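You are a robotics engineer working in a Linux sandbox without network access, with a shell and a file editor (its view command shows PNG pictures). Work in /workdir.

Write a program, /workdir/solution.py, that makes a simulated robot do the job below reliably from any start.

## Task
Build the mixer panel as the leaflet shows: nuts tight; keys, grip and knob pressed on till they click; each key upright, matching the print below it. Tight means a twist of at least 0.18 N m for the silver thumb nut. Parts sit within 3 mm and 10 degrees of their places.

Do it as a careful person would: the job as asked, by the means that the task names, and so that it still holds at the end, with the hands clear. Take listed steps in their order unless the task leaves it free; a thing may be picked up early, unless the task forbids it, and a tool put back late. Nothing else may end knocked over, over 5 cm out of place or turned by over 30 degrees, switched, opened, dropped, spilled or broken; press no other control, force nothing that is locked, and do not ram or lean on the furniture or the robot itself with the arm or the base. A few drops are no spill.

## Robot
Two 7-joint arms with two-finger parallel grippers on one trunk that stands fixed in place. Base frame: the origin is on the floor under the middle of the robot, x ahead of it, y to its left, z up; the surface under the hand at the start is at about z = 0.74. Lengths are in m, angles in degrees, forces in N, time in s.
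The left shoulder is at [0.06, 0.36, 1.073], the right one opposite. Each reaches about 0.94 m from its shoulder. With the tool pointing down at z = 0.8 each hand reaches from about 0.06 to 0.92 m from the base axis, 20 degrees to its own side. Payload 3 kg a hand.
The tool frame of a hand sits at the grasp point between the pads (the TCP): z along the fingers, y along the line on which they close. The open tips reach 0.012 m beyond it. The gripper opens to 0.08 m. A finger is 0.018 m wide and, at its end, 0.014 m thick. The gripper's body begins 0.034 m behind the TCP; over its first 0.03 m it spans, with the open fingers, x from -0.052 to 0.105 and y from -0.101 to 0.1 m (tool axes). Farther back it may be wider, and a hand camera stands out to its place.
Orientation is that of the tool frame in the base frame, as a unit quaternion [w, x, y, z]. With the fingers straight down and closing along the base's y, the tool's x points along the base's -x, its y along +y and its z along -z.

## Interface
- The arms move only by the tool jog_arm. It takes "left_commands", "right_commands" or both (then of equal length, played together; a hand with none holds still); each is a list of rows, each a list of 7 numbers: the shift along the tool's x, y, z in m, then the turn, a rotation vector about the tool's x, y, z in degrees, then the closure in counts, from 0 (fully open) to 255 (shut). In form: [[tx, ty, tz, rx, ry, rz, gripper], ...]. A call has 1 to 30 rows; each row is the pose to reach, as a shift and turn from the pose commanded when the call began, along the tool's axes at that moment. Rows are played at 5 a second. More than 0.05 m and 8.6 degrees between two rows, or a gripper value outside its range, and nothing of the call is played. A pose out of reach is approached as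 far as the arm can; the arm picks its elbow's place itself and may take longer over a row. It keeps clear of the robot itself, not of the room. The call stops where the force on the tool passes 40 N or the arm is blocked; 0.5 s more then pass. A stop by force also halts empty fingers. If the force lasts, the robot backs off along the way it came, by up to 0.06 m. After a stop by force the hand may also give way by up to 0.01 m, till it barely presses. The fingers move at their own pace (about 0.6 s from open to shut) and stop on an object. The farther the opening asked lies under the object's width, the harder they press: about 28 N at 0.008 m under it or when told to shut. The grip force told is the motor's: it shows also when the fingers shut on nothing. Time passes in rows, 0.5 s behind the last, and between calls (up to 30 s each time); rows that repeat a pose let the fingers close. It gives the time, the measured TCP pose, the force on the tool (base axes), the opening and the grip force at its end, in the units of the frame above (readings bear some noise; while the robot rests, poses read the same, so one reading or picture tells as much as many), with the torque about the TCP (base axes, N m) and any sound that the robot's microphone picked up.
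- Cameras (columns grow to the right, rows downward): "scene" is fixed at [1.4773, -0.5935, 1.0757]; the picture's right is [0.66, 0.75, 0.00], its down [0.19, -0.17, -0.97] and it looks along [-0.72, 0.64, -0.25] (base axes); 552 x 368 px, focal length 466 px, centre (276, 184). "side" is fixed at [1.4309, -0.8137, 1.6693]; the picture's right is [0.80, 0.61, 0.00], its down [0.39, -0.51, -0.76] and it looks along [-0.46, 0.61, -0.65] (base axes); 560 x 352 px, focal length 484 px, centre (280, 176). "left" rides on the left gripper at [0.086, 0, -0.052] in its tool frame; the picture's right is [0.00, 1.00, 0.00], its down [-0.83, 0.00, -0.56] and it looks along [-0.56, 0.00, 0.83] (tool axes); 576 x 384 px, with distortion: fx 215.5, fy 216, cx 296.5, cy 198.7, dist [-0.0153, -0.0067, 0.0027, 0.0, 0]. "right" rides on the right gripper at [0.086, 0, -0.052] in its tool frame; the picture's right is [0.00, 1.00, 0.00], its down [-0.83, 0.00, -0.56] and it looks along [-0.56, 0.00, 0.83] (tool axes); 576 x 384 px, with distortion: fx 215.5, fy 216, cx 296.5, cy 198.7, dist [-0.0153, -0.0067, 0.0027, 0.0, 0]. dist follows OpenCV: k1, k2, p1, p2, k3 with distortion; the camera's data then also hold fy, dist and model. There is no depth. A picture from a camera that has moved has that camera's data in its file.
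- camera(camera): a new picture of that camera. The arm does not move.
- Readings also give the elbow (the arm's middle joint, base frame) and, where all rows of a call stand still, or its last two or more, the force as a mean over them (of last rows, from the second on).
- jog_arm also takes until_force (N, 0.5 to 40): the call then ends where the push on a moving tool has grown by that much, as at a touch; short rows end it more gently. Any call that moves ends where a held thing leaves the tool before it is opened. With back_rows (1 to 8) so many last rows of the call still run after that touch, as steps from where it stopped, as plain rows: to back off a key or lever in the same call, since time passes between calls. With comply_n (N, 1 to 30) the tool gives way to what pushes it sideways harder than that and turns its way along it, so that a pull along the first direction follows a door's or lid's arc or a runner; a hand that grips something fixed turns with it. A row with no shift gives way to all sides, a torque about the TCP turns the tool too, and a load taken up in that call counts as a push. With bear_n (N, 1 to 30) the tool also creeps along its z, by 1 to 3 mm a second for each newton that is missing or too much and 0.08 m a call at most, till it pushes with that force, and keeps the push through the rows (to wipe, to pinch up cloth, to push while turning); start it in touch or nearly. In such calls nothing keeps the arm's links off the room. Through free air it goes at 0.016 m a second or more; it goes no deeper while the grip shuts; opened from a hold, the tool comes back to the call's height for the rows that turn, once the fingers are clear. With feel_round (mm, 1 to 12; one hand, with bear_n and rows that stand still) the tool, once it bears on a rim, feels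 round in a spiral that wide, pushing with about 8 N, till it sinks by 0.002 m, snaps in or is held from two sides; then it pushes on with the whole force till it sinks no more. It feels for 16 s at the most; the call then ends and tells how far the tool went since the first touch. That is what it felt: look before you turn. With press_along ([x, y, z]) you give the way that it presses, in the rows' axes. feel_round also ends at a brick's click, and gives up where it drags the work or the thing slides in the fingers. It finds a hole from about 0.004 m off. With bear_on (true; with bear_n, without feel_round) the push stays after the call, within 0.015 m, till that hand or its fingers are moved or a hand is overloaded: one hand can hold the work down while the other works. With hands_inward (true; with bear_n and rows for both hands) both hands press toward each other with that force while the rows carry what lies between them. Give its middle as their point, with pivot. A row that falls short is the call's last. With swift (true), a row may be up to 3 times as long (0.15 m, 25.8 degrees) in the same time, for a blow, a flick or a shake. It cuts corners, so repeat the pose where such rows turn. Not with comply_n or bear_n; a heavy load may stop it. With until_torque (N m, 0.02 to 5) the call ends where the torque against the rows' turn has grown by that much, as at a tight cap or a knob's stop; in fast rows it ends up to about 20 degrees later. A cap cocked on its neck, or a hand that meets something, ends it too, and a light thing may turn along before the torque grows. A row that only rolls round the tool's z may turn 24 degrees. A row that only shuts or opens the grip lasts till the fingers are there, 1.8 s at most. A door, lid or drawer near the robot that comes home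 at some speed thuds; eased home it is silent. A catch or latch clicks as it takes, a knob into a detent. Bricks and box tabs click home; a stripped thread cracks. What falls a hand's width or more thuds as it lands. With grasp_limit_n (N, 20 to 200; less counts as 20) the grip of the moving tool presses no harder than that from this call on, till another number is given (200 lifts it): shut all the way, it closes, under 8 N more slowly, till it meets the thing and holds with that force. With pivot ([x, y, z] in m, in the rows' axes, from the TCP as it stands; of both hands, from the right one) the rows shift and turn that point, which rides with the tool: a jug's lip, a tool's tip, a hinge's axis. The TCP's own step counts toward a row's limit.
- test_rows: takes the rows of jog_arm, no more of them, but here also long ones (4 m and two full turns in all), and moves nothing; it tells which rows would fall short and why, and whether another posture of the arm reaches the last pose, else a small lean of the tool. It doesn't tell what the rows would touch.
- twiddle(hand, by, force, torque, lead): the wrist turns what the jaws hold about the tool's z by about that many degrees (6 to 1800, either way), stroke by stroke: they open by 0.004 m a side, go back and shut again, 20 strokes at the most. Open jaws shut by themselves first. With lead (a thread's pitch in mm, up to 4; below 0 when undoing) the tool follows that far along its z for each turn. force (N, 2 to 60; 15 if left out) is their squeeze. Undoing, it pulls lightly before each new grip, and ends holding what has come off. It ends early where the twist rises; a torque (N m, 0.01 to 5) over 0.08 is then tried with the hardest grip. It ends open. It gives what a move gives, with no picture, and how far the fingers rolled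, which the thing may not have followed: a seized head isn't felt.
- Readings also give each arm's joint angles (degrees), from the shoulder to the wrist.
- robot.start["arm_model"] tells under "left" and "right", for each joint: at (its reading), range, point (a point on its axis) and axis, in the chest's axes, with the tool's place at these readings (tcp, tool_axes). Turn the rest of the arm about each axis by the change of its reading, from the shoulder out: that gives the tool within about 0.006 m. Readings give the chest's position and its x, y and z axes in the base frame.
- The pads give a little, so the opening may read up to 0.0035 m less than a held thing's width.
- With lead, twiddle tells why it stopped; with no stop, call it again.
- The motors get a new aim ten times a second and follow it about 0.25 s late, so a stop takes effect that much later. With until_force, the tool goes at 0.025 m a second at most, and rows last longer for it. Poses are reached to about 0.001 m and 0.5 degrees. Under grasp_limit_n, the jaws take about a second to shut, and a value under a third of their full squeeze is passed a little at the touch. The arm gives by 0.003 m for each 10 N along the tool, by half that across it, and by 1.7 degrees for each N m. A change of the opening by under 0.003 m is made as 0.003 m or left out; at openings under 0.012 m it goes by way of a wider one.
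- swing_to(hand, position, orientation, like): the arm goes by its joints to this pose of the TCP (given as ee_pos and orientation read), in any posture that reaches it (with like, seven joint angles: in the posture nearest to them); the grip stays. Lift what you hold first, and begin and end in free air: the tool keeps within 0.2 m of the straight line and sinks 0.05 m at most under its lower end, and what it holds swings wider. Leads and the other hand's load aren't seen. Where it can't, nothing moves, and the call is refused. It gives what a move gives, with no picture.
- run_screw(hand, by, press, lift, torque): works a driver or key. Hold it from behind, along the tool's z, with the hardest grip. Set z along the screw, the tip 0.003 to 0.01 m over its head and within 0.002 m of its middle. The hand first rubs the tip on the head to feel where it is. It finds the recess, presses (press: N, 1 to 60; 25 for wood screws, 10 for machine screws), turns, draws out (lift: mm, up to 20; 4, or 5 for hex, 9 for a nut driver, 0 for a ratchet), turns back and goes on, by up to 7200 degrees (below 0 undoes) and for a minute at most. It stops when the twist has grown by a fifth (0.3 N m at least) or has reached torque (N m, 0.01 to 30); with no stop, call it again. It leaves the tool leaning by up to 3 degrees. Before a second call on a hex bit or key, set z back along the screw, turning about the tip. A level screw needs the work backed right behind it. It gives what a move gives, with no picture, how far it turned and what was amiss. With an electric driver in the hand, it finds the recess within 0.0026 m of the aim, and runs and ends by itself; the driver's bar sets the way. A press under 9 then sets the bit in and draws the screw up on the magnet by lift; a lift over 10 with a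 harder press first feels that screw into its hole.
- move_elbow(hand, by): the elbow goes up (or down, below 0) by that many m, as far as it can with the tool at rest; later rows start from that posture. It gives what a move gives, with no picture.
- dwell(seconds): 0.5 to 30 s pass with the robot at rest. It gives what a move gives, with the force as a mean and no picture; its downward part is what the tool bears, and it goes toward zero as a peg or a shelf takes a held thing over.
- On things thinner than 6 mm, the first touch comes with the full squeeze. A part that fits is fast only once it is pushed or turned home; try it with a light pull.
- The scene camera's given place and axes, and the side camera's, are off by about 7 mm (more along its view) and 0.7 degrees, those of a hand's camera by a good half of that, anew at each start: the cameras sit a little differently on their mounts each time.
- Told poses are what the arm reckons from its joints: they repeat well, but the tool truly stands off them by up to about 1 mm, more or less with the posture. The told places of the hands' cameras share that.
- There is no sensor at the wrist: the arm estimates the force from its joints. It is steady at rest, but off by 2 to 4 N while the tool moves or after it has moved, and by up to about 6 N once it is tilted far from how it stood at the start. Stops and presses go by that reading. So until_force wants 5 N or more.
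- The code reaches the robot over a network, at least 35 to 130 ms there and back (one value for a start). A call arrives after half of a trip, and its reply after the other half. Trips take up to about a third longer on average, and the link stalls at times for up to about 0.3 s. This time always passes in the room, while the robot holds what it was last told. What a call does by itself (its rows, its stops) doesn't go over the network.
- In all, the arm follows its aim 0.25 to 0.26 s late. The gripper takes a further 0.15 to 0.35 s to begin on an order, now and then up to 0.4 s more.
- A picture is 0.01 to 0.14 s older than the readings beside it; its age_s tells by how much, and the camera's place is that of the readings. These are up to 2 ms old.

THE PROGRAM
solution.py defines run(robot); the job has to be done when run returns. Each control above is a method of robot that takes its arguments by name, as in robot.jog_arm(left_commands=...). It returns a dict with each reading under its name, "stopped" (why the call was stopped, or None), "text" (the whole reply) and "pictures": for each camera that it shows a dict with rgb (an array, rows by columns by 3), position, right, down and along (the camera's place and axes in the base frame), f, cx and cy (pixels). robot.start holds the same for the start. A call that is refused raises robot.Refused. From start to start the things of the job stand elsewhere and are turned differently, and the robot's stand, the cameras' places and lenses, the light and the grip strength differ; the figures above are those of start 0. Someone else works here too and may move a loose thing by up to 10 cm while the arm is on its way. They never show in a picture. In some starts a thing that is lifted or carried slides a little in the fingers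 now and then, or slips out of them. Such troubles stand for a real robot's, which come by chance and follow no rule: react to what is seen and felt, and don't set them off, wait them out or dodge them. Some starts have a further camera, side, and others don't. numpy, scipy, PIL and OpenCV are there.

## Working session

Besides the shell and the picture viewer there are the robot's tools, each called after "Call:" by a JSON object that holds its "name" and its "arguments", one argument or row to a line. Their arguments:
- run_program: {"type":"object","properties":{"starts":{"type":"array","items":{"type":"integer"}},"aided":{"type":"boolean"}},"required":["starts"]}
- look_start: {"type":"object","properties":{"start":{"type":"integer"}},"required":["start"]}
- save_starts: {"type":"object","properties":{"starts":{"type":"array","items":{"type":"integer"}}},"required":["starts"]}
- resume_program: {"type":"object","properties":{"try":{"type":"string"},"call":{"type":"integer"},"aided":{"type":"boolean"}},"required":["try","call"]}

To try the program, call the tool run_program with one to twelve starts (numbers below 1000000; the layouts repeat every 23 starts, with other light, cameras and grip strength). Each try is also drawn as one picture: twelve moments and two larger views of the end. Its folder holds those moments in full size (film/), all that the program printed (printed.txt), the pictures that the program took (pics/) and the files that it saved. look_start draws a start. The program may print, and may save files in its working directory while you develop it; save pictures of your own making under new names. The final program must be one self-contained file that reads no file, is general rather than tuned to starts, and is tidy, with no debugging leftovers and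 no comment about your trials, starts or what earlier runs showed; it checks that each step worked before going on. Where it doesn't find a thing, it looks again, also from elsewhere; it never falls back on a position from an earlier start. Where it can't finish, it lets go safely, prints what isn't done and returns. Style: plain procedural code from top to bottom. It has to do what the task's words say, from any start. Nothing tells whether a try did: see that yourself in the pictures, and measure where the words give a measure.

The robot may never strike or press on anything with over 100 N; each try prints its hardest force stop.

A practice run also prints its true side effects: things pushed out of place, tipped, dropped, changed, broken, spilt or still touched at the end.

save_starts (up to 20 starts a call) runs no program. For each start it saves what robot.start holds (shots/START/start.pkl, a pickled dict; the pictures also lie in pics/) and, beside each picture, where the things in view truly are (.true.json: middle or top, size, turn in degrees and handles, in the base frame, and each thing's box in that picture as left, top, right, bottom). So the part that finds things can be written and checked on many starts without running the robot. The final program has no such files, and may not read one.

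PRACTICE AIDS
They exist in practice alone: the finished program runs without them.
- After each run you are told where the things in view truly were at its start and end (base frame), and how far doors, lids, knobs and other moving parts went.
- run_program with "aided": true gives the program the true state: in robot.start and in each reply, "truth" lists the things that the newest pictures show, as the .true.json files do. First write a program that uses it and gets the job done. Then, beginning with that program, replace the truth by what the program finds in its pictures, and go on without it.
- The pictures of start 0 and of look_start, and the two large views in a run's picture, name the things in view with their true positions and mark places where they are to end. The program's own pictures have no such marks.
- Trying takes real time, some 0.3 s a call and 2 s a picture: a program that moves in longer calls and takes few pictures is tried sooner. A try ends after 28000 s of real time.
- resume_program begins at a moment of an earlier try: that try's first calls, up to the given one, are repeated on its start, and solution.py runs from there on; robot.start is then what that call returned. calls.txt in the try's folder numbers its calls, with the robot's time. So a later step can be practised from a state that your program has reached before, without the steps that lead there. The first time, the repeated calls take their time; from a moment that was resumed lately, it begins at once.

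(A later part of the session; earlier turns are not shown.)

```bash
cd /workdir; cat src/a_head.py src/f_arm.py src/g_robot.py
```

```text
"""Builds the mixer panel: board, face plate, thumb nuts, keys, knob and fader grip.

Lengths are in m and angles in degrees. A pose is a 4 x 4 matrix in the base frame. The frame of a part
has its origin under the part's middle, x along its length and y toward its back.
"""
import itertools

import cv2
import numpy as np
from scipy import ndimage
from scipy.optimize import least_squares
from scipy.spatial import KDTree
from scipy.spatial.transform import Rotation

TABLE = 0.74
HANDS = ("left", "right")

robot_state = {}    # the link, the latest readings, and per hand: its aim, its jaws and its camera's correction
world = {}          # what has been seen: the table, the fixtures, the large parts and the small parts


class Trouble(Exception):
    """A step did not go as it should."""


class NoWay(Trouble):
    """No way was found that keeps well clear of the fixtures."""


class Moved(Trouble):
    """Something is not where it was."""


# ---------------------------------------------------------------- poses

def pose_of(position, rotation=np.eye(3)):
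    pose = np.eye(4)
    pose[:3, :3], pose[:3, 3] = rotation, position
    return pose


def turn(axis, degrees):
    c, s = np.cos(np.radians(degrees)), np.sin(np.radians(degrees))
    return np.array({"x": [[1, 0, 0], [0, c, -s], [0, s, c]], "y": [[c, 0, s], [0, 1, 0], [-s, 0, c]],
                     "z": [[c, -s, 0], [s, c, 0], [0, 0, 1]]}[axis], float)


def flat_pose(x, y, yaw, z=TABLE):
    return pose_of([x, y, z], turn("z", yaw))


def tool_pose(position, yaw, pitch=0.0):
    """Fingers down, the camera looking ahead along yaw. A positive pitch lifts the camera's side."""
    return pose_of(position, turn("z", yaw) @ np.diag([-1.0, 1.0, -1.0]) @ turn("y", pitch))


def apply(pose, points):
    return np.asarray(points, float) @ pose[:3, :3].T + pose[:3, 3]


def inverse(pose):
    return pose_of(-pose[:3, :3].T @ pose[:3, 3], pose[:3, :3].T)


def shifted(pose, shift):
    return pose_of(pose[:3, 3] + shift, pose[:3, :3])


def raised(pose, height):
    return shifted(pose, [0, 0, height])


def nudged(pose, step):
    """The pose after a shift and a turn (a rotation vector, in radians) in its own axes."""
    return pose @ pose_of(step[:3], cv2.Rodrigues(np.array(step[3:6], float))[0])


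def wrap(degrees, period=360.0):
    return (degrees + period / 2) % period - period / 2


def yaw_of(pose):
    return float(np.degrees(np.arctan2(-pose[0, 1], pose[1, 1])))


def tilt_of(pose):
    return float(np.degrees(np.arccos(min(1.0, abs(pose[2, 2])))))


def gap(first, second):
    """Distance and angle between two poses."""
    cosine = (np.trace(first[:3, :3].T @ second[:3, :3]) - 1) / 2
    return float(np.linalg.norm(first[:3, 3] - second[:3, 3])), float(np.degrees(np.arccos(np.clip(cosine, -1, 1))))


def unit(vector):
    return vector / (np.linalg.norm(vector, axis=-1, keepdims=True) + 1e-12)


def heading(degrees):
    return np.array([np.cos(np.radians(degrees)), np.sin(np.radians(degrees)), 0.0])




# ---------------------------------------------------------------- what an arm can do

SIDE = {"left": 1.0, "right": -1.0}
SHOULDER = np.array([0.06, 0.36, 1.073])
UPPER_ARM, FOREARM, ELBOW_STEP, WRIST_STEP, HAND_LENGTH = 0.316, 0.384, 0.0825, 0.088, 0.2104
UP = np.array([0.0, 0.0, 1.0])
LONGEST, LIMB_RADIUS = 0.7145, 0.062
SIXTHS = np.linspace(0, 1, 6)[:, None]
ROLL_RANGE = (-202.0, 105.0)


def cross(a, b):
    return np.array([a[1] * b[2] - a[2] * b[1], a[2] * b[0] - a[0] * b[2], a[0] * b[1] - a[1] * b[0]])


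def shoulder_of(hand):
    return SHOULDER * [1, SIDE[hand], 1]


def stretch(hand, points):
    """The level distance of places from the shoulder."""
    return np.linalg.norm(np.asarray(points)[..., :2] - shoulder_of(hand)[:2], axis=-1)


def bearing(hand, place):
    """The direction from the shoulder to a place."""
    offset = place[:2] - shoulder_of(hand)[:2]
    return float(np.degrees(np.arctan2(offset[1], offset[0])))


def posture(hand, pose):
    """The arm, elbow up, with the tool at this pose; None if it can't. Strain grows toward its limits.

    Where the fingers lean out of the arm's plane, the forearm twists; with a straight wrist the elbow swings aside.
    The limbs are the middles of balls that make up the wrist, the forearm with its inner bulge, and the elbow. They
    count as thicker where the wrist is bent back or much twisted, as the arm may then stand otherwise.
    """
    shoulder, fingers = shoulder_of(hand), pose[:3, 2]
    hub = pose[:3, 3] - HAND_LENGTH * fingers
    upper, fore = np.hypot(UPPER_ARM, ELBOW_STEP), np.hypot(FOREARM, ELBOW_STEP)
    plain_link = unit(cross(fingers, cross(UP, hub - shoulder)))
    plain_hinge, twist = cross(plain_link, fingers), 0.0
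    for _ in range(4):
        hinge, link = (np.array([[np.cos(twist), np.sin(twist)], [-np.sin(twist), np.cos(twist)]]) @ [plain_hinge, plain_link])
        wrist = hub - WRIST_STEP * link
        span = float(np.linalg.norm(wrist - shoulder))
        if not 0.25 < span < LONGEST + 0.04:
            return None
        line = (wrist - shoulder) / span
        normal = unit(cross(UP, line))
        above = cross(line, normal)
        bend = np.arccos(min(0.996, (fore ** 2 + span ** 2 - upper ** 2) / (2 * fore * span)))
        lean = bend + np.arctan2(ELBOW_STEP, FOREARM)
        forearm = np.cos(lean) * line - np.sin(lean) * above
        slope, ease = forearm @ link + 0.11, (0.12 * np.sin(lean) / np.sin(bend)) ** 2
        step = np.clip((forearm @ hinge * slope + ease * twist) / (slope ** 2 + ease), -0.6, 0.6)
        if abs(step) < 0.01:
            break
        twist -= step
    swing = forearm @ hinge / (np.sin(lean) * max(0.3, normal @ hinge))
    if span > LONGEST or abs(swing) > 0.75:
        return None
    above, normal = np.array([[np.sqrt(1 - swing ** 2), swing], [-swing, np.sqrt(1 - swing ** 2)]]) @ [above, normal]
    forearm, elbow = (np.cos(lean) * line - np.sin(lean) * above, wrist - fore * (np.cos(bend) * line - np.sin(bend) * above))
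    twist = SIDE[hand] * np.degrees(np.arctan2(cross(hinge, normal) @ forearm, hinge @ normal))
    flex = np.degrees(np.arctan2(forearm @ link, forearm @ fingers))
    roll = wrap(SIDE[hand] * np.degrees(np.arctan2(-link @ pose[:3, 1], -link @ pose[:3, 0])) + 45) - 45
    if abs(twist) > 70 or not -22 < flex < 165 or not ROLL_RANGE[0] < roll < ROLL_RANGE[1]:
        return None
    strain = (max(0.0, span - 0.66) / 0.04) ** 2 + (max(0.0, abs(roll + 45) - 110) / 35) ** 2 + (twist / 50) ** 2 + (swing / 0.4) ** 2
    housing = elbow - 0.005 * above - 0.003 * line
    limbs = np.vstack([hub + 0.075 * SIXTHS * fingers, wrist - FOREARM * SIXTHS * forearm, wrist + 0.025 * SIDE[hand] * hinge,
                       wrist - 0.2 * SIXTHS * forearm - (0.076 - 0.04 * SIXTHS ** 2) * SIDE[hand] * hinge,
                       housing + 0.035 * normal, housing - 0.035 * normal, 0.3 * shoulder + 0.7 * elbow + 0.03 * UP])
    doubt = 0.0012 * max(0.0, abs(twist) - 15) + 0.002 * max(0.0, -8 - flex)
    return {"elbow": elbow, "limbs": limbs, "radius": LIMB_RADIUS + doubt, "roll": roll, "strain": strain,
            "wrist": [twist, flex, roll], "turn": -SIDE[hand] * bearing(hand, wrist)}


def lattice(low, high, step):
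    """Points all over the faces of a box."""
    axes = [np.linspace(a, b, max(2, int(np.ceil((b - a) / step)) + 1)) for a, b in zip(low, high)]
    points = np.stack(np.meshgrid(*axes), -1).reshape(-1, 3)
    return points[((points == low) | (points == high)).any(1)]


FINGER = np.vstack([lattice((-0.009, 0.0, -0.008), (0.009, 0.014, 0.012), 0.007),
                    lattice((-0.01, 0.005, -0.022), (0.01, 0.021, -0.016), 0.01),
                    lattice((-0.011, 0.003, -0.034), (0.011, 0.028, -0.028), 0.013)])
PALM = np.vstack([lattice((-0.032, -0.101, -0.1), (0.032, 0.101, -0.035), 0.022),
                  lattice((-0.052, -0.045, -0.085), (-0.034, 0.045, -0.044), 0.015),
                  lattice((0.045, -0.035, -0.075), (0.105, 0.035, -0.036), 0.018)])


def fingers_at(opening):
    finger = FINGER + [0, opening / 2, 0]
    return np.vstack([finger, finger * [1, -1, 1]])


def clearance(hand, pose, opening, boxes, load=None):
    """How far hand, arm and load stay from the table and the boxes, 0.05 at the most; -1 out of reach."""
    arm = posture(hand, pose)
    if arm is None:
        return -1.0
    groups = [apply(pose, fingers_at(opening)), apply(pose, PALM)]
    least = min(group[:, 2].min() - TABLE for group in groups)
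    if load is not None:
        groups.append(apply(pose, load))
    least = min(least, arm["limbs"][:, 2].min() - TABLE - LIMB_RADIUS, least_distance(arm["limbs"], boxes, arm["radius"]))
    return min([least] + [least_distance(group, boxes) for group in groups])


def unwound(hand, pose):
    """The tool's yaw, counted through the turns that the wrist allows."""
    direction = bearing(hand, pose[:3, 3] - 0.1 * pose[:3, 2])
    return direction + SIDE[hand] * (wrap(SIDE[hand] * (yaw_of(pose) - direction) + 45) - 45)


def between(hand, first, second):
    """Poses from one to the other, a row apart."""
    swing = unwound(hand, second) - unwound(hand, first)
    rest = cv2.Rodrigues(first[:3, :3].T @ turn("z", -swing) @ second[:3, :3])[0]
    shift = second[:3, 3] - first[:3, 3]
    count = int(max(np.linalg.norm(shift) / 0.036, np.hypot(swing, np.degrees(np.linalg.norm(rest))) / 8.2)) + 1
    return [pose_of(first[:3, 3] + share * shift, turn("z", share * swing) @ first[:3, :3] @ cv2.Rodrigues(share * rest)[0])
            for share in np.arange(1, count + 1) / count]


def route(hand, start, goal, opening, boxes, load=None):
    """A clear way for the tool, as poses a row apart; None if there is none."""
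    ends = [(pose, clearance(hand, pose, opening, boxes, load)) for pose in (start, goal)]
    verdicts = {}

    def passable(first, second):
        key = first.tobytes() + second.tobytes()
        if key not in verdicts:
            leg = between(hand, first, second)
            samples = [pose for before, after in zip([first] + leg, leg)
                       for pose in (after, pose_of((before + after)[:3, 3] / 2, after[:3, :3]))]
            verdicts[key] = all(clearance(hand, pose, opening, boxes, load) >= least_room(pose)
                                for pose in samples[len(leg)::3] + samples)
        return verdicts[key]

    def least_room(pose):
        """Close to a tight end and right above it, the way may be as tight as that end."""
        return min([0.013] + [room - 0.002 + 0.12 * np.linalg.norm((pose - end)[:2, 3]) + 0.0001 * gap(pose, end)[1]
                              for end, room in ends if room > -1 or gap(pose, end)[0] < 0.04])

    def exits(end):
        inward = unit((shoulder_of(hand) - end[:3, 3]) * [1, 1, 0])
        ways = [[end]]
        for rise in (0.0, 0.025, 0.05, 0.09, 0.15, 0.24, 0.34):
            if end[2, 3] + rise < 1.2:
                first = [end] + [raised(end, min(rise, 0.05))] * bool(rise and end[2, 3] < TABLE + 0.12)
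                ways += [first + [shifted(end, rise * UP + back * inward)] for back in (0.0, 0.06, 0.14, -0.09)
                         if rise or back > 0]
                if rise in (0.05, 0.15, 0.34) and tilt_of(end) > 8:
                    ways += [first + [tool_pose(end[:3, 3] + rise * UP + back * inward, yaw_of(end))] for back in (0.0, 0.14)]
        return [way for way in ways if len(way) == 1 or posture(hand, way[-1])]

    def length(stops):
        return sum(np.linalg.norm((a - b)[:3, 3]) + 0.01 for a, b in zip(stops, stops[1:]))
    for stops in sorted((out + back[::-1] for out in exits(start) for back in exits(goal)), key=length):
        legs = [leg for leg in zip(stops, stops[1:]) if not np.allclose(*leg, atol=1e-5)]
        if all(passable(*leg) for leg in sorted(legs, key=lambda leg: gap(*leg)[0] + gap(*leg)[1])):
            return [pose for leg in legs for pose in between(hand, *leg) + [leg[1]]]
    return None


# ---------------------------------------------------------------- moving and looking

WIDE_OPEN = 0.08


def note(reply):
    robot_state["readings"].update({name: value for name, value in reply.items() if name != "pictures"})
    robot_state["reply"] = reply
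    return reply


def reading(hand, name):
    return np.array(robot_state["readings"][f"{hand}_{name}"], float)


def tcp(hand):
    w, x, y, z = reading(hand, "orientation")
    return pose_of(reading(hand, "ee_pos"), Rotation.from_quat([x, y, z, w]).as_matrix())


def connect(robot):
    robot_state.clear()
    world.clear()
    world.update({"parts": [], "shunned": [], "fixture margin": 0.005})
    robot_state.update(robot=robot, readings={})
    note(robot.start)
    for hand in HANDS:
        robot_state[hand] = {"aim": tcp(hand), "jaws": WIDE_OPEN, "correction": None, "mounts": [], "load": None}


def play(hand, poses, jaws=None, **options):
    """Lead the tool through poses that lie a row apart. Gives the last reply."""
    arm = robot_state[hand]
    arm["jaws"] = arm["jaws"] if jaws is None else jaws
    closure = int(round(255 * (1 - np.clip(arm["jaws"] / WIDE_OPEN, 0, 1))))
    for first in range(0, len(poses), 30):
        steps = [difference(arm["aim"], pose) for pose in poses[first:first + 30]]
        rows = [[*map(float, step[:3]), *map(float, np.degrees(step[3:])), closure] for step in steps]
        reply = note(robot_state["robot"].jog_arm(**{f"{hand}_commands": rows}, **options))
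        arm["aim"] = poses[first:first + 30][-1]
        distance, angle = gap(arm["aim"], tcp(hand))
        if reply["stopped"] or "bear_n" in options or distance > 0.008 or angle > 4:
            arm["aim"] = tcp(hand)
            break
    return reply


def line(start, goal, step=0.02):
    """Poses along a short straight way."""
    distance, angle = gap(start, goal)
    count = int(max(distance / step, angle / 6)) + 1
    return [nudged(start, difference(start, goal) * k / count) for k in range(1, count + 1)]


def slide(hand, goal, step=0.02, jaws=None, **options):
    return play(hand, line(robot_state[hand]["aim"], goal, step) + [goal], jaws, **options)


def set_jaws(hand, opening):
    """Open or shut the jaws. Gives the opening that they reach."""
    play(hand, [robot_state[hand]["aim"]] * 3, opening)
    return float(reading(hand, "opening"))


def settle(hand, goal):
    """Take out what the tool stands off a pose that it was sent to."""
    arm = robot_state[hand]
    for _ in range(2):
        distance, angle = gap(tcp(hand), goal)
        if distance < 0.0005 and angle < 0.4 or distance > 0.01:
            break
        slide(hand, arm["aim"] @ inverse(tcp(hand)) @ goal)
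    arm["aim"] = goal


def raise_elbow(hand):
    """Bring the elbow back up where it has drifted far to the side, or at all where the arm is close to a fixture."""
    arm, robot = posture(hand, tcp(hand)), robot_state["robot"]
    if arm is None:
        return
    room = least_distance(arm["limbs"] - 0.03 * UP, boxes_of(fixture_rows()), arm["radius"])
    try:
        if np.linalg.norm(arm["elbow"] - reading(hand, "elbow")) > 0.07:
            note(robot.move_elbow(hand=hand, by=float(max(0.01, arm["elbow"][2] - reading(hand, "elbow")[2]))))
        if room < 0.03 and np.linalg.norm(arm["elbow"] - reading(hand, "elbow")) > max(0.008, room):
            joints, (x, y, z, w) = reading(hand, "joint angles"), Rotation.from_matrix(robot_state[hand]["aim"][:3, :3]).as_quat()
            note(robot.swing_to(hand=hand, position=robot_state[hand]["aim"][:3, 3].tolist(), orientation=np.array([w, x, y, z]).tolist(),
                                like=np.array([arm["turn"], joints[1], 0, joints[3], *arm["wrist"]]).tolist()))
    except robot.Refused:
        pass


def unwind(hand, angle):
    """Roll the tool till the wrist's last joint is back at this angle."""
    start, swing = robot_state[hand]["aim"], SIDE[hand] * (angle - reading(hand, "joint angles")[6])
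    count = int(abs(swing) / 8) + 1
    if posture(hand, start) is None or abs(swing) > 150:
        play(hand, [start @ pose_of(np.zeros(3), turn("z", -swing * min(1, k / count))) for k in range(1, count + 2)])


def resting_pose(hand):
    return tool_pose([0.5, 0.5 * SIDE[hand], 1.1], 15 * SIDE[hand])


def shun(hand, tool):
    """Note a pose that did not work, so that the next try at this step goes another way."""
    world["shunned"].append((hand, tool))


def is_shunned(hand, tool):
    return any(hand == which and np.linalg.norm((tool - pose)[:2, 3]) < 0.012 and abs((tool - pose)[2, 3]) < 0.04
               and gap(tool, pose)[1] < 25 for which, pose in world["shunned"])


def travel(hand, goal, jaws=None, make_room=True):
    """Bring the tool to a pose by a clear way; the other arm steps aside first."""
    other = HANDS[1 - HANDS.index(hand)]
    if make_room and gap(robot_state[other]["aim"], resting_pose(other))[0] > 0.02:
        travel(other, resting_pose(other), make_room=False)
    arm = robot_state[hand]
    for _ in range(3):
        opening = max(float(reading(hand, "opening")), arm["jaws"] if jaws is None else jaws)
        poses = route(hand, arm["aim"], goal, opening, obstacles(), arm["load"])
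        if poses is None:
            shun(hand, goal)
            raise NoWay(f"the {hand} hand finds no clear way")
        reply = play(hand, poses or [goal], jaws)
        if reply["stopped"] and (arm["load"] is not None or "force" in reply["stopped"]):
            if "force" in reply["stopped"]:
                shun(hand, goal)
            raise Trouble(f"the {hand} hand was stopped on its way: {reply['stopped']}")
        if gap(tcp(hand), goal)[0] < 0.008 and gap(tcp(hand), goal)[1] < 4:
            raise_elbow(hand)
            return
        raise_elbow(hand)
    shun(hand, goal)
    raise Trouble(f"the {hand} hand does not get to its place")


def look(hand):
    """A view of this hand's camera."""
    arm = robot_state[hand]
    picture = robot_state["robot"].camera(camera=hand)["pictures"][hand]
    arm["mounts"].append(difference(NOMINAL_MOUNT, inverse(tcp(hand)) @ told_camera(picture)))
    arm["view"] = view_of(hand, picture, float(reading(hand, "opening")))
    return arm["view"]


def view_of(hand, picture, opening=WIDE_OPEN):
    arm = robot_state[hand]
    return make_view(picture, hand, opening, arm["correction"], nudged(NOMINAL_MOUNT, np.median(arm["mounts"], 0)))


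def look_from(hand, pose, jaws=WIDE_OPEN):
    travel(hand, pose, jaws)
    return look(hand)


def in_picture(hand, tool, points):
    """The share of points that the camera would see above the fingers."""
    camera = tool @ NOMINAL_MOUNT
    column, row = project(robot_state[hand]["view"], points, camera).T
    ahead = (points - camera[:3, 3]) @ camera[:3, 2] > 0.02
    return float(np.mean(ahead & (column > 15) & (column < 560) & (row > 10) & (row < 250)))


def vantage_points(hand, target, distances):
    """Tool poses from which the camera sees a place, each with the slant of that sight and the arm's strain."""
    boxes, poses = obstacles(), []
    for yaw, ahead, pitch, distance in itertools.product(range(0, 360, 20), (6, 22, 38), (-18, 0, 18, 35), distances):
        ray = np.sin(np.radians(ahead - pitch)) * heading(yaw) - np.cos(np.radians(ahead - pitch)) * UP
        tool = tool_pose(np.zeros(3), yaw, pitch)
        tool[:3, 3] = target - distance * ray - tool[:3, :3] @ CAMERA_PLACE
        if clearance(hand, tool, WIDE_OPEN, boxes) > 0.012 and not is_shunned(hand, tool):
            poses.append((tool, abs(ahead - pitch), posture(hand, tool)["strain"] + abs(pitch) / 60))
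    return poses


def effort(hand, tool, start=None):
    """How far the hand has to go and turn."""
    start = robot_state[hand]["aim"] if start is None else start
    return gap(start, tool)[0] / 0.2 + abs(unwound(hand, tool) - unwound(hand, start)) / 45 \
        + np.linalg.norm(start[:3, 2] - tool[:3, 2])
```

```bash
cd /workdir; cat src/j_carry.py src/m_small.py
```

```text
# ---------------------------------------------------------------- planning to carry a part

PITCHES = (0, -11, 11, -20, 22, 34, 45)
JAW_PLAY = {"source": 0.011, "target": 0.006}    # how much wider than a part the jaws open to take it and to let it go
WIDTHS = {**dict.fromkeys(KEYS, 2 * KEY_HALF), "nut": 2 * NUT_RADIUS, "stray": 2 * NUT_RADIUS, "knob": 2 * KNOB_RADIUS,
          "grip": 2 * BAR_HALF}


def holds(kind, pose, awkward=False):
    """The ways to hold a part: the tool's pose in the part's frame, the width between the pads, and a cost.

    The awkward ones are many, and they cant the tool or use its very tips; they serve to get a small part out of
    a tight or a far place.
    """
    def hold(point, yaw, pitch, cant=0, depth=0.006):
        return tool_pose(point, yaw, pitch) @ pose_of(np.zeros(3), turn("x", cant)) @ pose_of([0, 0, -depth])
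    if kind in PIECES and not is_upright(pose):
        rolled = pose_of(np.zeros(3), turn("x", roll_of(pose)))
        point = apply(rolled, [0, 0, BAR_HEIGHT]) if kind == "grip" else middle_of(kind, rolled)
        sides = [(point, yaw, WIDTHS[kind], 0) for yaw in (90, -90)]
        if kind == "grip":
            sides += [(middle_of(kind, rolled), yaw, BAR_HEIGHT + BAR_RADIUS, 2) for yaw in (0, 180)]
        elif awkward:
            sides = [(point, yaw, np.ptp(apply(rolled, np.vstack(PIECES[kind])) @ heading(yaw + 90)), abs(wrap(yaw, 90)) / 8)
                     for yaw in range(0, 360, 15)]
        return [(inverse(rolled) @ hold(point, yaw, pitch, cant, 0.0085 + 0.0002 * abs(cant)), width, cost + abs(pitch) / 30)
                for point, yaw, width, cost in sides for pitch in (-26, -22, -11, 0, 11, 22, 34, 42, 47, 52)
                for cant in ((-6, 0, 6) if awkward else (0,))]
    if kind == "board":
        sides = [((*HANDLES[kind], 0.013), yaw, 0.024, 0) for yaw in (90, -90)]
    elif kind == "plate":
        sides = [((*HANDLES[kind], 0.013), yaw, 0.024, 0) for yaw in (0, 180)]
    elif kind == "grip":
        sides = [((0, 0, BAR_HEIGHT - 0.002), yaw, 2 * BAR_HALF if yaw % 180 else 2 * BAR_RADIUS, 0.5 * (yaw % 180 == 0))
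                 for yaw in (0, 90, 180, 270)]
    elif kind in KEYS:
        sides = [((0, 0, 0.012), yaw, 2 * KEY_HALF * np.abs(heading(yaw)).sum(), 2 * (yaw % 90 > 0) + abs(wrap(yaw, 90)) / 15)
                 for yaw in np.arange(0, 360, 7.5 if awkward else 15) if awkward or yaw % 90 != 45]
    else:
        sides = [((0, 0, 0.011 if kind == "stray" else 0.013), yaw, WIDTHS[kind], 0) for yaw in ((0, 7.5) if awkward else (0,))]
    leans = [(pitch, 0, 0.006, 0) for pitch in PITCHES]
    if awkward:
        leans = [(pitch, cant, 0.006 + 0.00015 * abs(cant) + shallow, short) for pitch in range(-24, 53, 6) for cant in (-10, 0, 10)
                 for shallow, short in ((0, 0), (0.006, 0), (0.005, 0.006), (0.0035, 0.0138))[:1 if pitch <= 30 else 4 if kind in KEYS else 2]]
    return [(hold(point + short * heading(yaw), yaw, pitch, cant, depth), width,
             cost + abs(pitch) / 15 + abs(cant) / 5 + (depth + 2 * short - 0.006) * 500)
            for pitch, cant, depth, short in leans for point, yaw, width, cost in sides if not short or abs(wrap(yaw, 90)) < 10]


def ways_to_hold(kind, pose, fitting=False, awkward=False):
    """Each hold with each hand. For fitting, the fingers point about down and lie flat on a key.

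    An awkward way may have the hand stand aside with the jaws wide open; as they shut, they bring the part to their middle.
    """
    own = boxes_of([box_row(np.eye(4), block, 0.001) for block in BLOCKS.get(kind, [])])
    return [{"hand": hand, "hold": hold, "width": width, "cost": cost + 3 * abs(side),
             "rough": awkward or kind in KEYS and width > WIDTHS[kind] + 0.003,
             "aside": side * (WIDE_OPEN - JAW_PLAY["source"] - width) / 2} for hold, width, cost in holds(kind, pose, awkward)
            if not (fitting and (tilt_of(hold) > 23 or cost >= 3))
            and least_distance(apply(hold, np.vstack([fingers_at(width + JAW_PLAY["source"]), PALM])), own) > 0
            for side in ((0, -1, 1) if awkward and kind != "stray" and cost < 10 and abs((pose @ hold)[2, 1]) < 0.02 else (0,))
            for hand in HANDS]


def grasp_at(way, end):
    """The tool's pose in the part's frame and the jaws' opening at one end of a carry, "source" or "target"."""
    aside = way["aside"] * (end == "source")
    return way["hold"] @ pose_of([0, aside, 0]), way["width"] + 2 * abs(aside) + JAW_PLAY[end]


def twins(kind, pose, step=15):
    """The poses of a part that can't be told from this one, or that serve as well."""
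    if is_lying(pose) or kind in BLOCKS or kind in KEYS and is_upright(pose):
        return [pose]
    return [pose @ flat_pose(0, 0, yaw, 0) for yaw in range(0, 360, 90 if kind in KEYS else 180 if kind == "grip" else step)]


def easiest(hand, poses, hold, opening, boxes):
    """Of these poses of a part, the one at which the hand holds it best, and the cost; None if it can't."""
    arms = [(posture(hand, pose @ hold), pose) for pose in poses if not is_shunned(hand, pose @ hold)]
    costs = [(arm["strain"] + abs(arm["roll"]) / 200, pose) for arm, pose in arms if arm]
    for cost, pose in sorted(costs, key=lambda entry: entry[0]):
        room = clearance(hand, pose @ hold, opening, boxes)
        if room > 0.0005 and all(clearance(hand, raised(pose @ hold, up), opening, boxes) > 0.0005 for up in (0.02, 0.05)):
            return pose, cost + 0.002 / min(room, 0.006)
    return None


def workable(part, ways, end, poses, keep=None):
    """The ways that work with one of these poses as their end; the easiest first."""
    boxes, found = obstacles(part), []
    for way in sorted(ways, key=lambda way: way["cost"]):
        if keep and len(found) >= keep and way["cost"] > found[keep - 1]["cost"]:
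            break
        best = easiest(way["hand"], poses, *grasp_at(way, end), boxes)
        if best:
            found = sorted(found + [{**way, end: best[0], "cost": way["cost"] + best[1]}], key=lambda way: way["cost"])
    return found


def best_way(part, ways, end, poses):
    return next(iter(workable(part, ways, end, poses, 1)), None)


def plan_carry(part, pose, targets, fitting=False):
    """The best way to take a part from a pose to one of the targets; None if no hand can do both."""
    taking = workable(part, ways_to_hold(part["kind"], pose, fitting), "source", twins(part["kind"], pose))
    return best_way(part, taking, "target", targets)


# ---------------------------------------------------------------- taking and putting down

def shape_points(kind):
    """Points all over a part's underside and flanks."""
    if kind in PIECES:
        return np.vstack([piece[::max(1, len(piece) // 16)] for piece in PIECES[kind]])
    half = np.array(HALF_SIZE[kind])
    return lattice((*-half, 0), (*half, 0.002), 0.016)


def take(part, plan):
    """Look at the part once more, grip it as planned and lift it a little."""
    hand, width, kind, (hold, opening) = plan["hand"], plan["width"], part["kind"], grasp_at(plan, "source")
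    if kind != "stray":
        if kind in PIECES and panel_picture() is None:
            inspect_panel(near=plan["source"] @ hold)
        inspect(part, [hand], plan["source"] @ hold)
    source = min(twins(kind, part["pose"], 2), key=lambda pose: gap(pose, plan["source"])[1])
    tool, others = source @ hold, obstacles(part)
    if gap(source, plan["source"])[0] > 0.02 or gap(source, plan["source"])[1] > 20 or clearance(hand, tool, opening, others) < -0.001:
        raise Trouble(f"the {part['name']} lies otherwise than planned")
    if clearance(hand, tool, opening + 0.009, others) > 0.002 and kind != "board":
        opening = min(WIDE_OPEN, opening + 0.009)
    travel(hand, raised(tool, 0.03), opening)
    if slide(hand, tool, 0.005, until_force=14)["stopped"]:
        shun(hand, tool)
        raise Moved(f"something is in the way at the {part['name']}")
    settle(hand, tool)
    narrowest = KEY_TOP if kind in KEYS or kind == "stray" or plan["rough"] else width
    if not narrowest - 0.005 < set_jaws(hand, narrowest - 0.012) < width + 0.003:
        set_jaws(hand, opening)
        part["exact"] = False
        raise Moved(f"the {part['name']} is not between the fingers")
    part.update(held=hand, pose=source, in_hand=shifted(inverse(tcp(hand)) @ source, [0, plan["aside"], 0]), width=width)
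    robot_state[hand]["load"] = apply(part["in_hand"], shape_points(kind))
    slide(hand, raised(tool, 0.03), 0.01)
    check_held(part)


def is_held(part):
    hand = part["held"]
    return reading(hand, "opening") > robot_state[hand]["jaws"] + 0.004


def check_held(part):
    if not is_held(part):
        raise Moved(f"the {part['name']} has left the fingers")


def let_go(part, wider=0.0):
    """Open the jaws and draw the hand up and away."""
    hand = part["held"]
    part.update(held=None, pose=tcp(hand) @ part["in_hand"])
    robot_state[hand]["load"] = None
    set_jaws(hand, part["width"] + JAW_PLAY["target"] + wider)
    slide(hand, raised(robot_state[hand]["aim"], 0.035), 0.012)


def lower(hand, goal, beyond=0.002, force=8):
    """Go straight down to a pose, slowly at the end, till a touch. Gives how far above that pose the tool stands."""
    start, slow = robot_state[hand]["aim"], raised(goal, 0.005)
    poses = (line(start, slow, 0.005) if start[2, 3] > slow[2, 3] else []) + line(slow, raised(goal, -beyond), 0.002)
    play(hand, poses + poses[-1:], until_force=force)
    return float(tcp(hand)[2, 3] - goal[2, 3])


def bear_down(hand, force, width=None):
    """Bear straight down for a while; with a width in mm, feel round for the hole first. Tells whether it clicked."""
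    start = robot_state[hand]["aim"]
    feeling = {} if width is None else {"feel_round": width}
    return clicked(play(hand, [start] * 8, bear_n=force, press_along=[float(value) for value in -start[2, :3]], **feeling))


def clicked(reply):
    return any(sound in str(reply.get("heard")) for sound in ("snap", "click"))


def put_down(part, target):
    """Bring a held part to a pose on the table and let it go. One that was rolled has to be looked at anew."""
    hand, kind, tool, roll = part["held"], part["kind"], target @ inverse(part["in_hand"]), roll_of(part["pose"])
    travel(hand, raised(tool, 0.025))
    lower(hand, tool, 0.0005)
    check_held(part)
    let_go(part, 0.004)
    if kind in PIECES:
        part.update(pose=resting(kind, *place_of(part)[:2], axis_yaw(part["pose"]), roll), exact=roll == roll_of(target))
    elif not is_askew(target):
        part["pose"] = flat_pose(*part["pose"][:2, 3], yaw_of(part["pose"]))


def carry_to_table(part, plan):
    take(part, plan)
    put_down(part, plan["target"])
    if plan["rough"]:
        part["exact"] = False


# ---------------------------------------------------------------- fitting the small parts

# Above the table: the top of the peg that a part goes on, and the part's underside when it is home.
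PEG_TOP = {**dict.fromkeys(KEYS, 0.0375), "nut": STUD_TOP, "knob": 0.0425, "grip": 0.0645}
HOME = {**dict.fromkeys(KEYS, 0.028), "nut": 0.029, "knob": 0.028, "grip": 0.051}
NUT_TORQUE, THREAD_PITCH = 0.25, 1.0


def next_part(kind):
    """The loose part of this kind that lies nearest to the panel, seen from close by."""
    def nearest():
        for part in sorted(loose_parts(), key=lambda part: (part["kind"] != kind, np.linalg.norm(place_of(part) - panel()[:3, 3]))):
            if kind in LOOKALIKES.get(part["kind"], (part["kind"],)) and confirm(part) and part["kind"] == kind:
                return part
        return None
    part = nearest()
    if part is None:
        search()
        part = nearest()
    for view in closer_looks(world.get("lost at", panel()[:3, 3])) if part is None else ():
        list_small([view], anew=False)
        part = nearest()
        if part is not None:
            break
    if part is None:
        raise Trouble(f"no {kind} part is in sight")
    if kind != "grip":
        set_upright(part)
    return part


def stand_up(part, zone, prices, then=None):
    """Roll a part a step toward standing on its foot, or else lay it where that can be done."""
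    kind = part["kind"]
    roll = ROLLS[kind][roll_of(part["pose"])]

    def can_be_rolled(pose):
        return plan_carry(part, pose, [resting(kind, *middle_of(kind, pose)[:2], yaw, roll) for yaw in range(0, 360, 30)])
    return then and set_aside(part, zone, prices, then, roll) or set_aside(part, zone, prices, None, roll) \
        or set_aside(part, zone, prices, can_be_rolled) or set_aside(part, zone, prices)


def set_upright(part):
    """Right a small part that has fallen over."""
    zone = boxes_of([footprint_row("chassis", panel(), 0.012)])
    for _ in range(10):
        if not confirm(part):
            raise Moved(f"a {part['kind']} part is not where it was")
        if is_upright(part["pose"]):
            return
        if not (stand_up(part, zone, prices_near(place_of(part))) or make_room_round(part, zone)):
            break
    raise NoWay(f"a {part['kind']} part can't be set upright")


def clear_common_ground(part, zone):
    """Move other parts off the best place for passing one over. Tells whether there were any."""
    spots = common_ground()
    if not len(spots):
        return False
    merits = np.minimum(distances(spots, zone).min(1) - 0.025, np.minimum(*(cell_values(work_margin(hand), spots) for hand in HANDS)))
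    place = boxes_of([box_row(flat_pose(*spots[np.argmax(merits)][:2], 0), (0, 0, 0.025, 0.025, 0.02), 0)])
    others = [other for other in in_the_way(place) if other is not part]
    return any(not confirm(other) or set_aside(other, boxes_of(zone, place), prices_near(place_of(other))) for other in others)


def plan_small(part, target):
    """A plan to carry a small part to its place; it is stood up, turned or passed over first where it has to be."""
    kind, zone = part["kind"], boxes_of([footprint_row("chassis", panel(), 0.012)])
    for _ in range(7):
        if not confirm(part):
            raise Moved(f"the {part['name']} is not where it was")
        putting = workable(part, ways_to_hold(kind, target, True), "target", twins(kind, target))
        if not putting:
            nearby = boxes_of([box_row(target, (0, 0, 0.07, 0.07, 0), 0)])
            if not in_the_way(nearby):
                break
            clear_out(nearby, zone)
            continue
        upright, place = is_upright(part["pose"]), place_of(part)
        plan = best_way(part, putting, "source", twins(kind, part["pose"])) if upright else None
        if plan is not None and plan["cost"] < putting[0]["cost"] + 4:
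            return plan
        first, last = min(HANDS, key=lambda hand: stretch(hand, place)), putting[0]["hand"]

        def then(pose):
            after = best_way(part, putting, "source", twins(kind, flat_pose(*pose[:2, 3], yaw_of(pose))))
            return after is not None and (plan is None or after["cost"] < plan["cost"] - 1)
        if upright and set_aside(part, zone, prices_near(place, (first, last)), then):
            continue
        if plan is not None:
            return plan
        if not (upright and first != last and clear_common_ground(part, zone)
                or (set_aside(part, zone, prices_near(place, (first,))) if upright else stand_up(part, zone, prices_near(place, (first,)), then))
                or make_room_round(part, zone)):
            break
    raise NoWay(f"no hand can bring the {part['name']} to its place")


def bring_over(part, place):
    """Take a small part and hold it right over its peg. Gives the tool's pose for when the part is home."""
    kind = part["kind"]
    plan = plan_small(part, seat(*place, HOME[kind]))
    hand, relative, hover = plan["hand"], inverse(panel()) @ plan["target"], PEG_TOP[kind] - HOME[kind] + 0.006
    if kind == "nut":
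        inspect_panel([hand], plan["target"] @ plan["hold"])
    take(part, plan)
    travel(hand, raised(panel() @ relative @ plan["hold"], hover))
    if kind != "nut":
        measure_panel(look(hand))
    tool = panel() @ relative @ inverse(part["in_hand"])
    if gap(tcp(hand), raised(tool, hover))[0] > 0.005:
        travel(hand, raised(tool, hover))
    slide(hand, raised(tool, hover))
    settle(hand, raised(tool, hover))
    check_held(part)
    return tool


def ease_sideways(hand):
    """Give way to what pushes the tool sideways. Tells whether something clicked."""
    push = reading(hand, "wrist_force") * [1, 1, 0]
    return np.linalg.norm(push) > 6 and clicked(slide(hand, shifted(tcp(hand), 0.0001 * push)))


def press_on(kind):
    """Put a key, the knob or the grip on its peg and press it till it clicks."""
    bring_chassis()
    part = next_part(kind)
    tool = bring_over(part, PLACES[part["name"]])
    hand = part["held"]
    lower(hand, tool, 0.004)
    for width in (3, 3, 5, 5):
        check_held(part)
        if clicked(robot_state["reply"]):
            break
        if tcp(hand)[2, 3] - tool[2, 3] > 0.005:
            bear_down(hand, 28, width)
        elif not ease_sideways(hand):
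            bear_down(hand, 28 if width == 3 else 30)
    if not clicked(robot_state["reply"]):
        raise Trouble(f"the {part['name']} does not click")
    let_go(part)
    part.update(fitted=True, pose=tool @ part["in_hand"])


def put_nut_on(stud):
    """Slip a nut over a stud, down to the thread."""
    nut = next_part("nut")
    tool = bring_over(nut, stud)
    hand = nut["held"]
    if lower(hand, tool, 0.0) > 0.0095 and is_held(nut):
        bear_down(hand, 8, 3)
    check_held(nut)
    above = tcp(hand)[2, 3] - tool[2, 3]
    if above > 0.0095:
        raise Trouble("the nut does not go over its stud")
    let_go(nut)
    nut.update(fitted=True, pose=seat(*stud, HOME["nut"] + above))


def screw_on(stud):
    """Put a nut on a stud and turn it tight."""
    bring_chassis()
    if nut_on(stud) is None:
        put_nut_on(stud)
    nut, opening = nut_on(stud), 2 * NUT_RADIUS + 0.012
    boxes, choices = obstacles(nut), []
    for hand, yaw in itertools.product(HANDS, range(0, 360, 20)):
        tools = [tool_pose(apply(nut["pose"], [0, 0, 0.019]), yaw + swing) for swing in range(-120, 121, 30)]
        if posture(hand, tools[4]):
            room = min(clearance(hand, raised(tool, -0.006), opening, boxes) for tool in tools if posture(hand, raised(tool, -0.006)))
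            choices.append((posture(hand, tools[4])["strain"] + effort(hand, tools[4]) / 3 - 1000 * min(room, 0.002), hand, tools[4]))
    if not choices:
        raise NoWay("no hand can turn the nut")
    _, hand, tool = min(choices, key=lambda choice: choice[0])
    travel(hand, raised(tool, 0.025), opening)
    if slide(hand, tool, 0.005, until_force=14)["stopped"]:
        raise Moved("something is in the way at the nut")
    settle(hand, tool)
    wrist, rolled, lowest = reading(hand, "joint angles")[6], 0.0, TABLE + HOME["nut"] + 0.019
    for _ in range(5):
        reply = note(robot_state["robot"].twiddle(hand=hand, by=1080, force=15, torque=NUT_TORQUE, lead=THREAD_PITCH))
        robot_state[hand]["aim"], rolled = tcp(hand), rolled + abs(reply.get("fingers rolled", 0.0))
        height = max(lowest, tool[2, 3] - rolled * THREAD_PITCH / 360000)
        if reply["stopped"]:
            break
        if abs(height - tcp(hand)[2, 3]) > 0.0015:
            slide(hand, raised(tcp(hand), height - tcp(hand)[2, 3]), jaws=opening)
    nut["pose"] = raised(nut["pose"], height - tool[2, 3])
    slide(hand, raised(tcp(hand), 0.04), 0.012, opening)
    unwind(hand, wrist)
    if "torque" not in str(reply["stopped"]):
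        nut.update(fitted="nothing" not in str(reply["stopped"]), exact=False)
        raise Moved("the nut does not come tight")
    nut["tight"] = True
```

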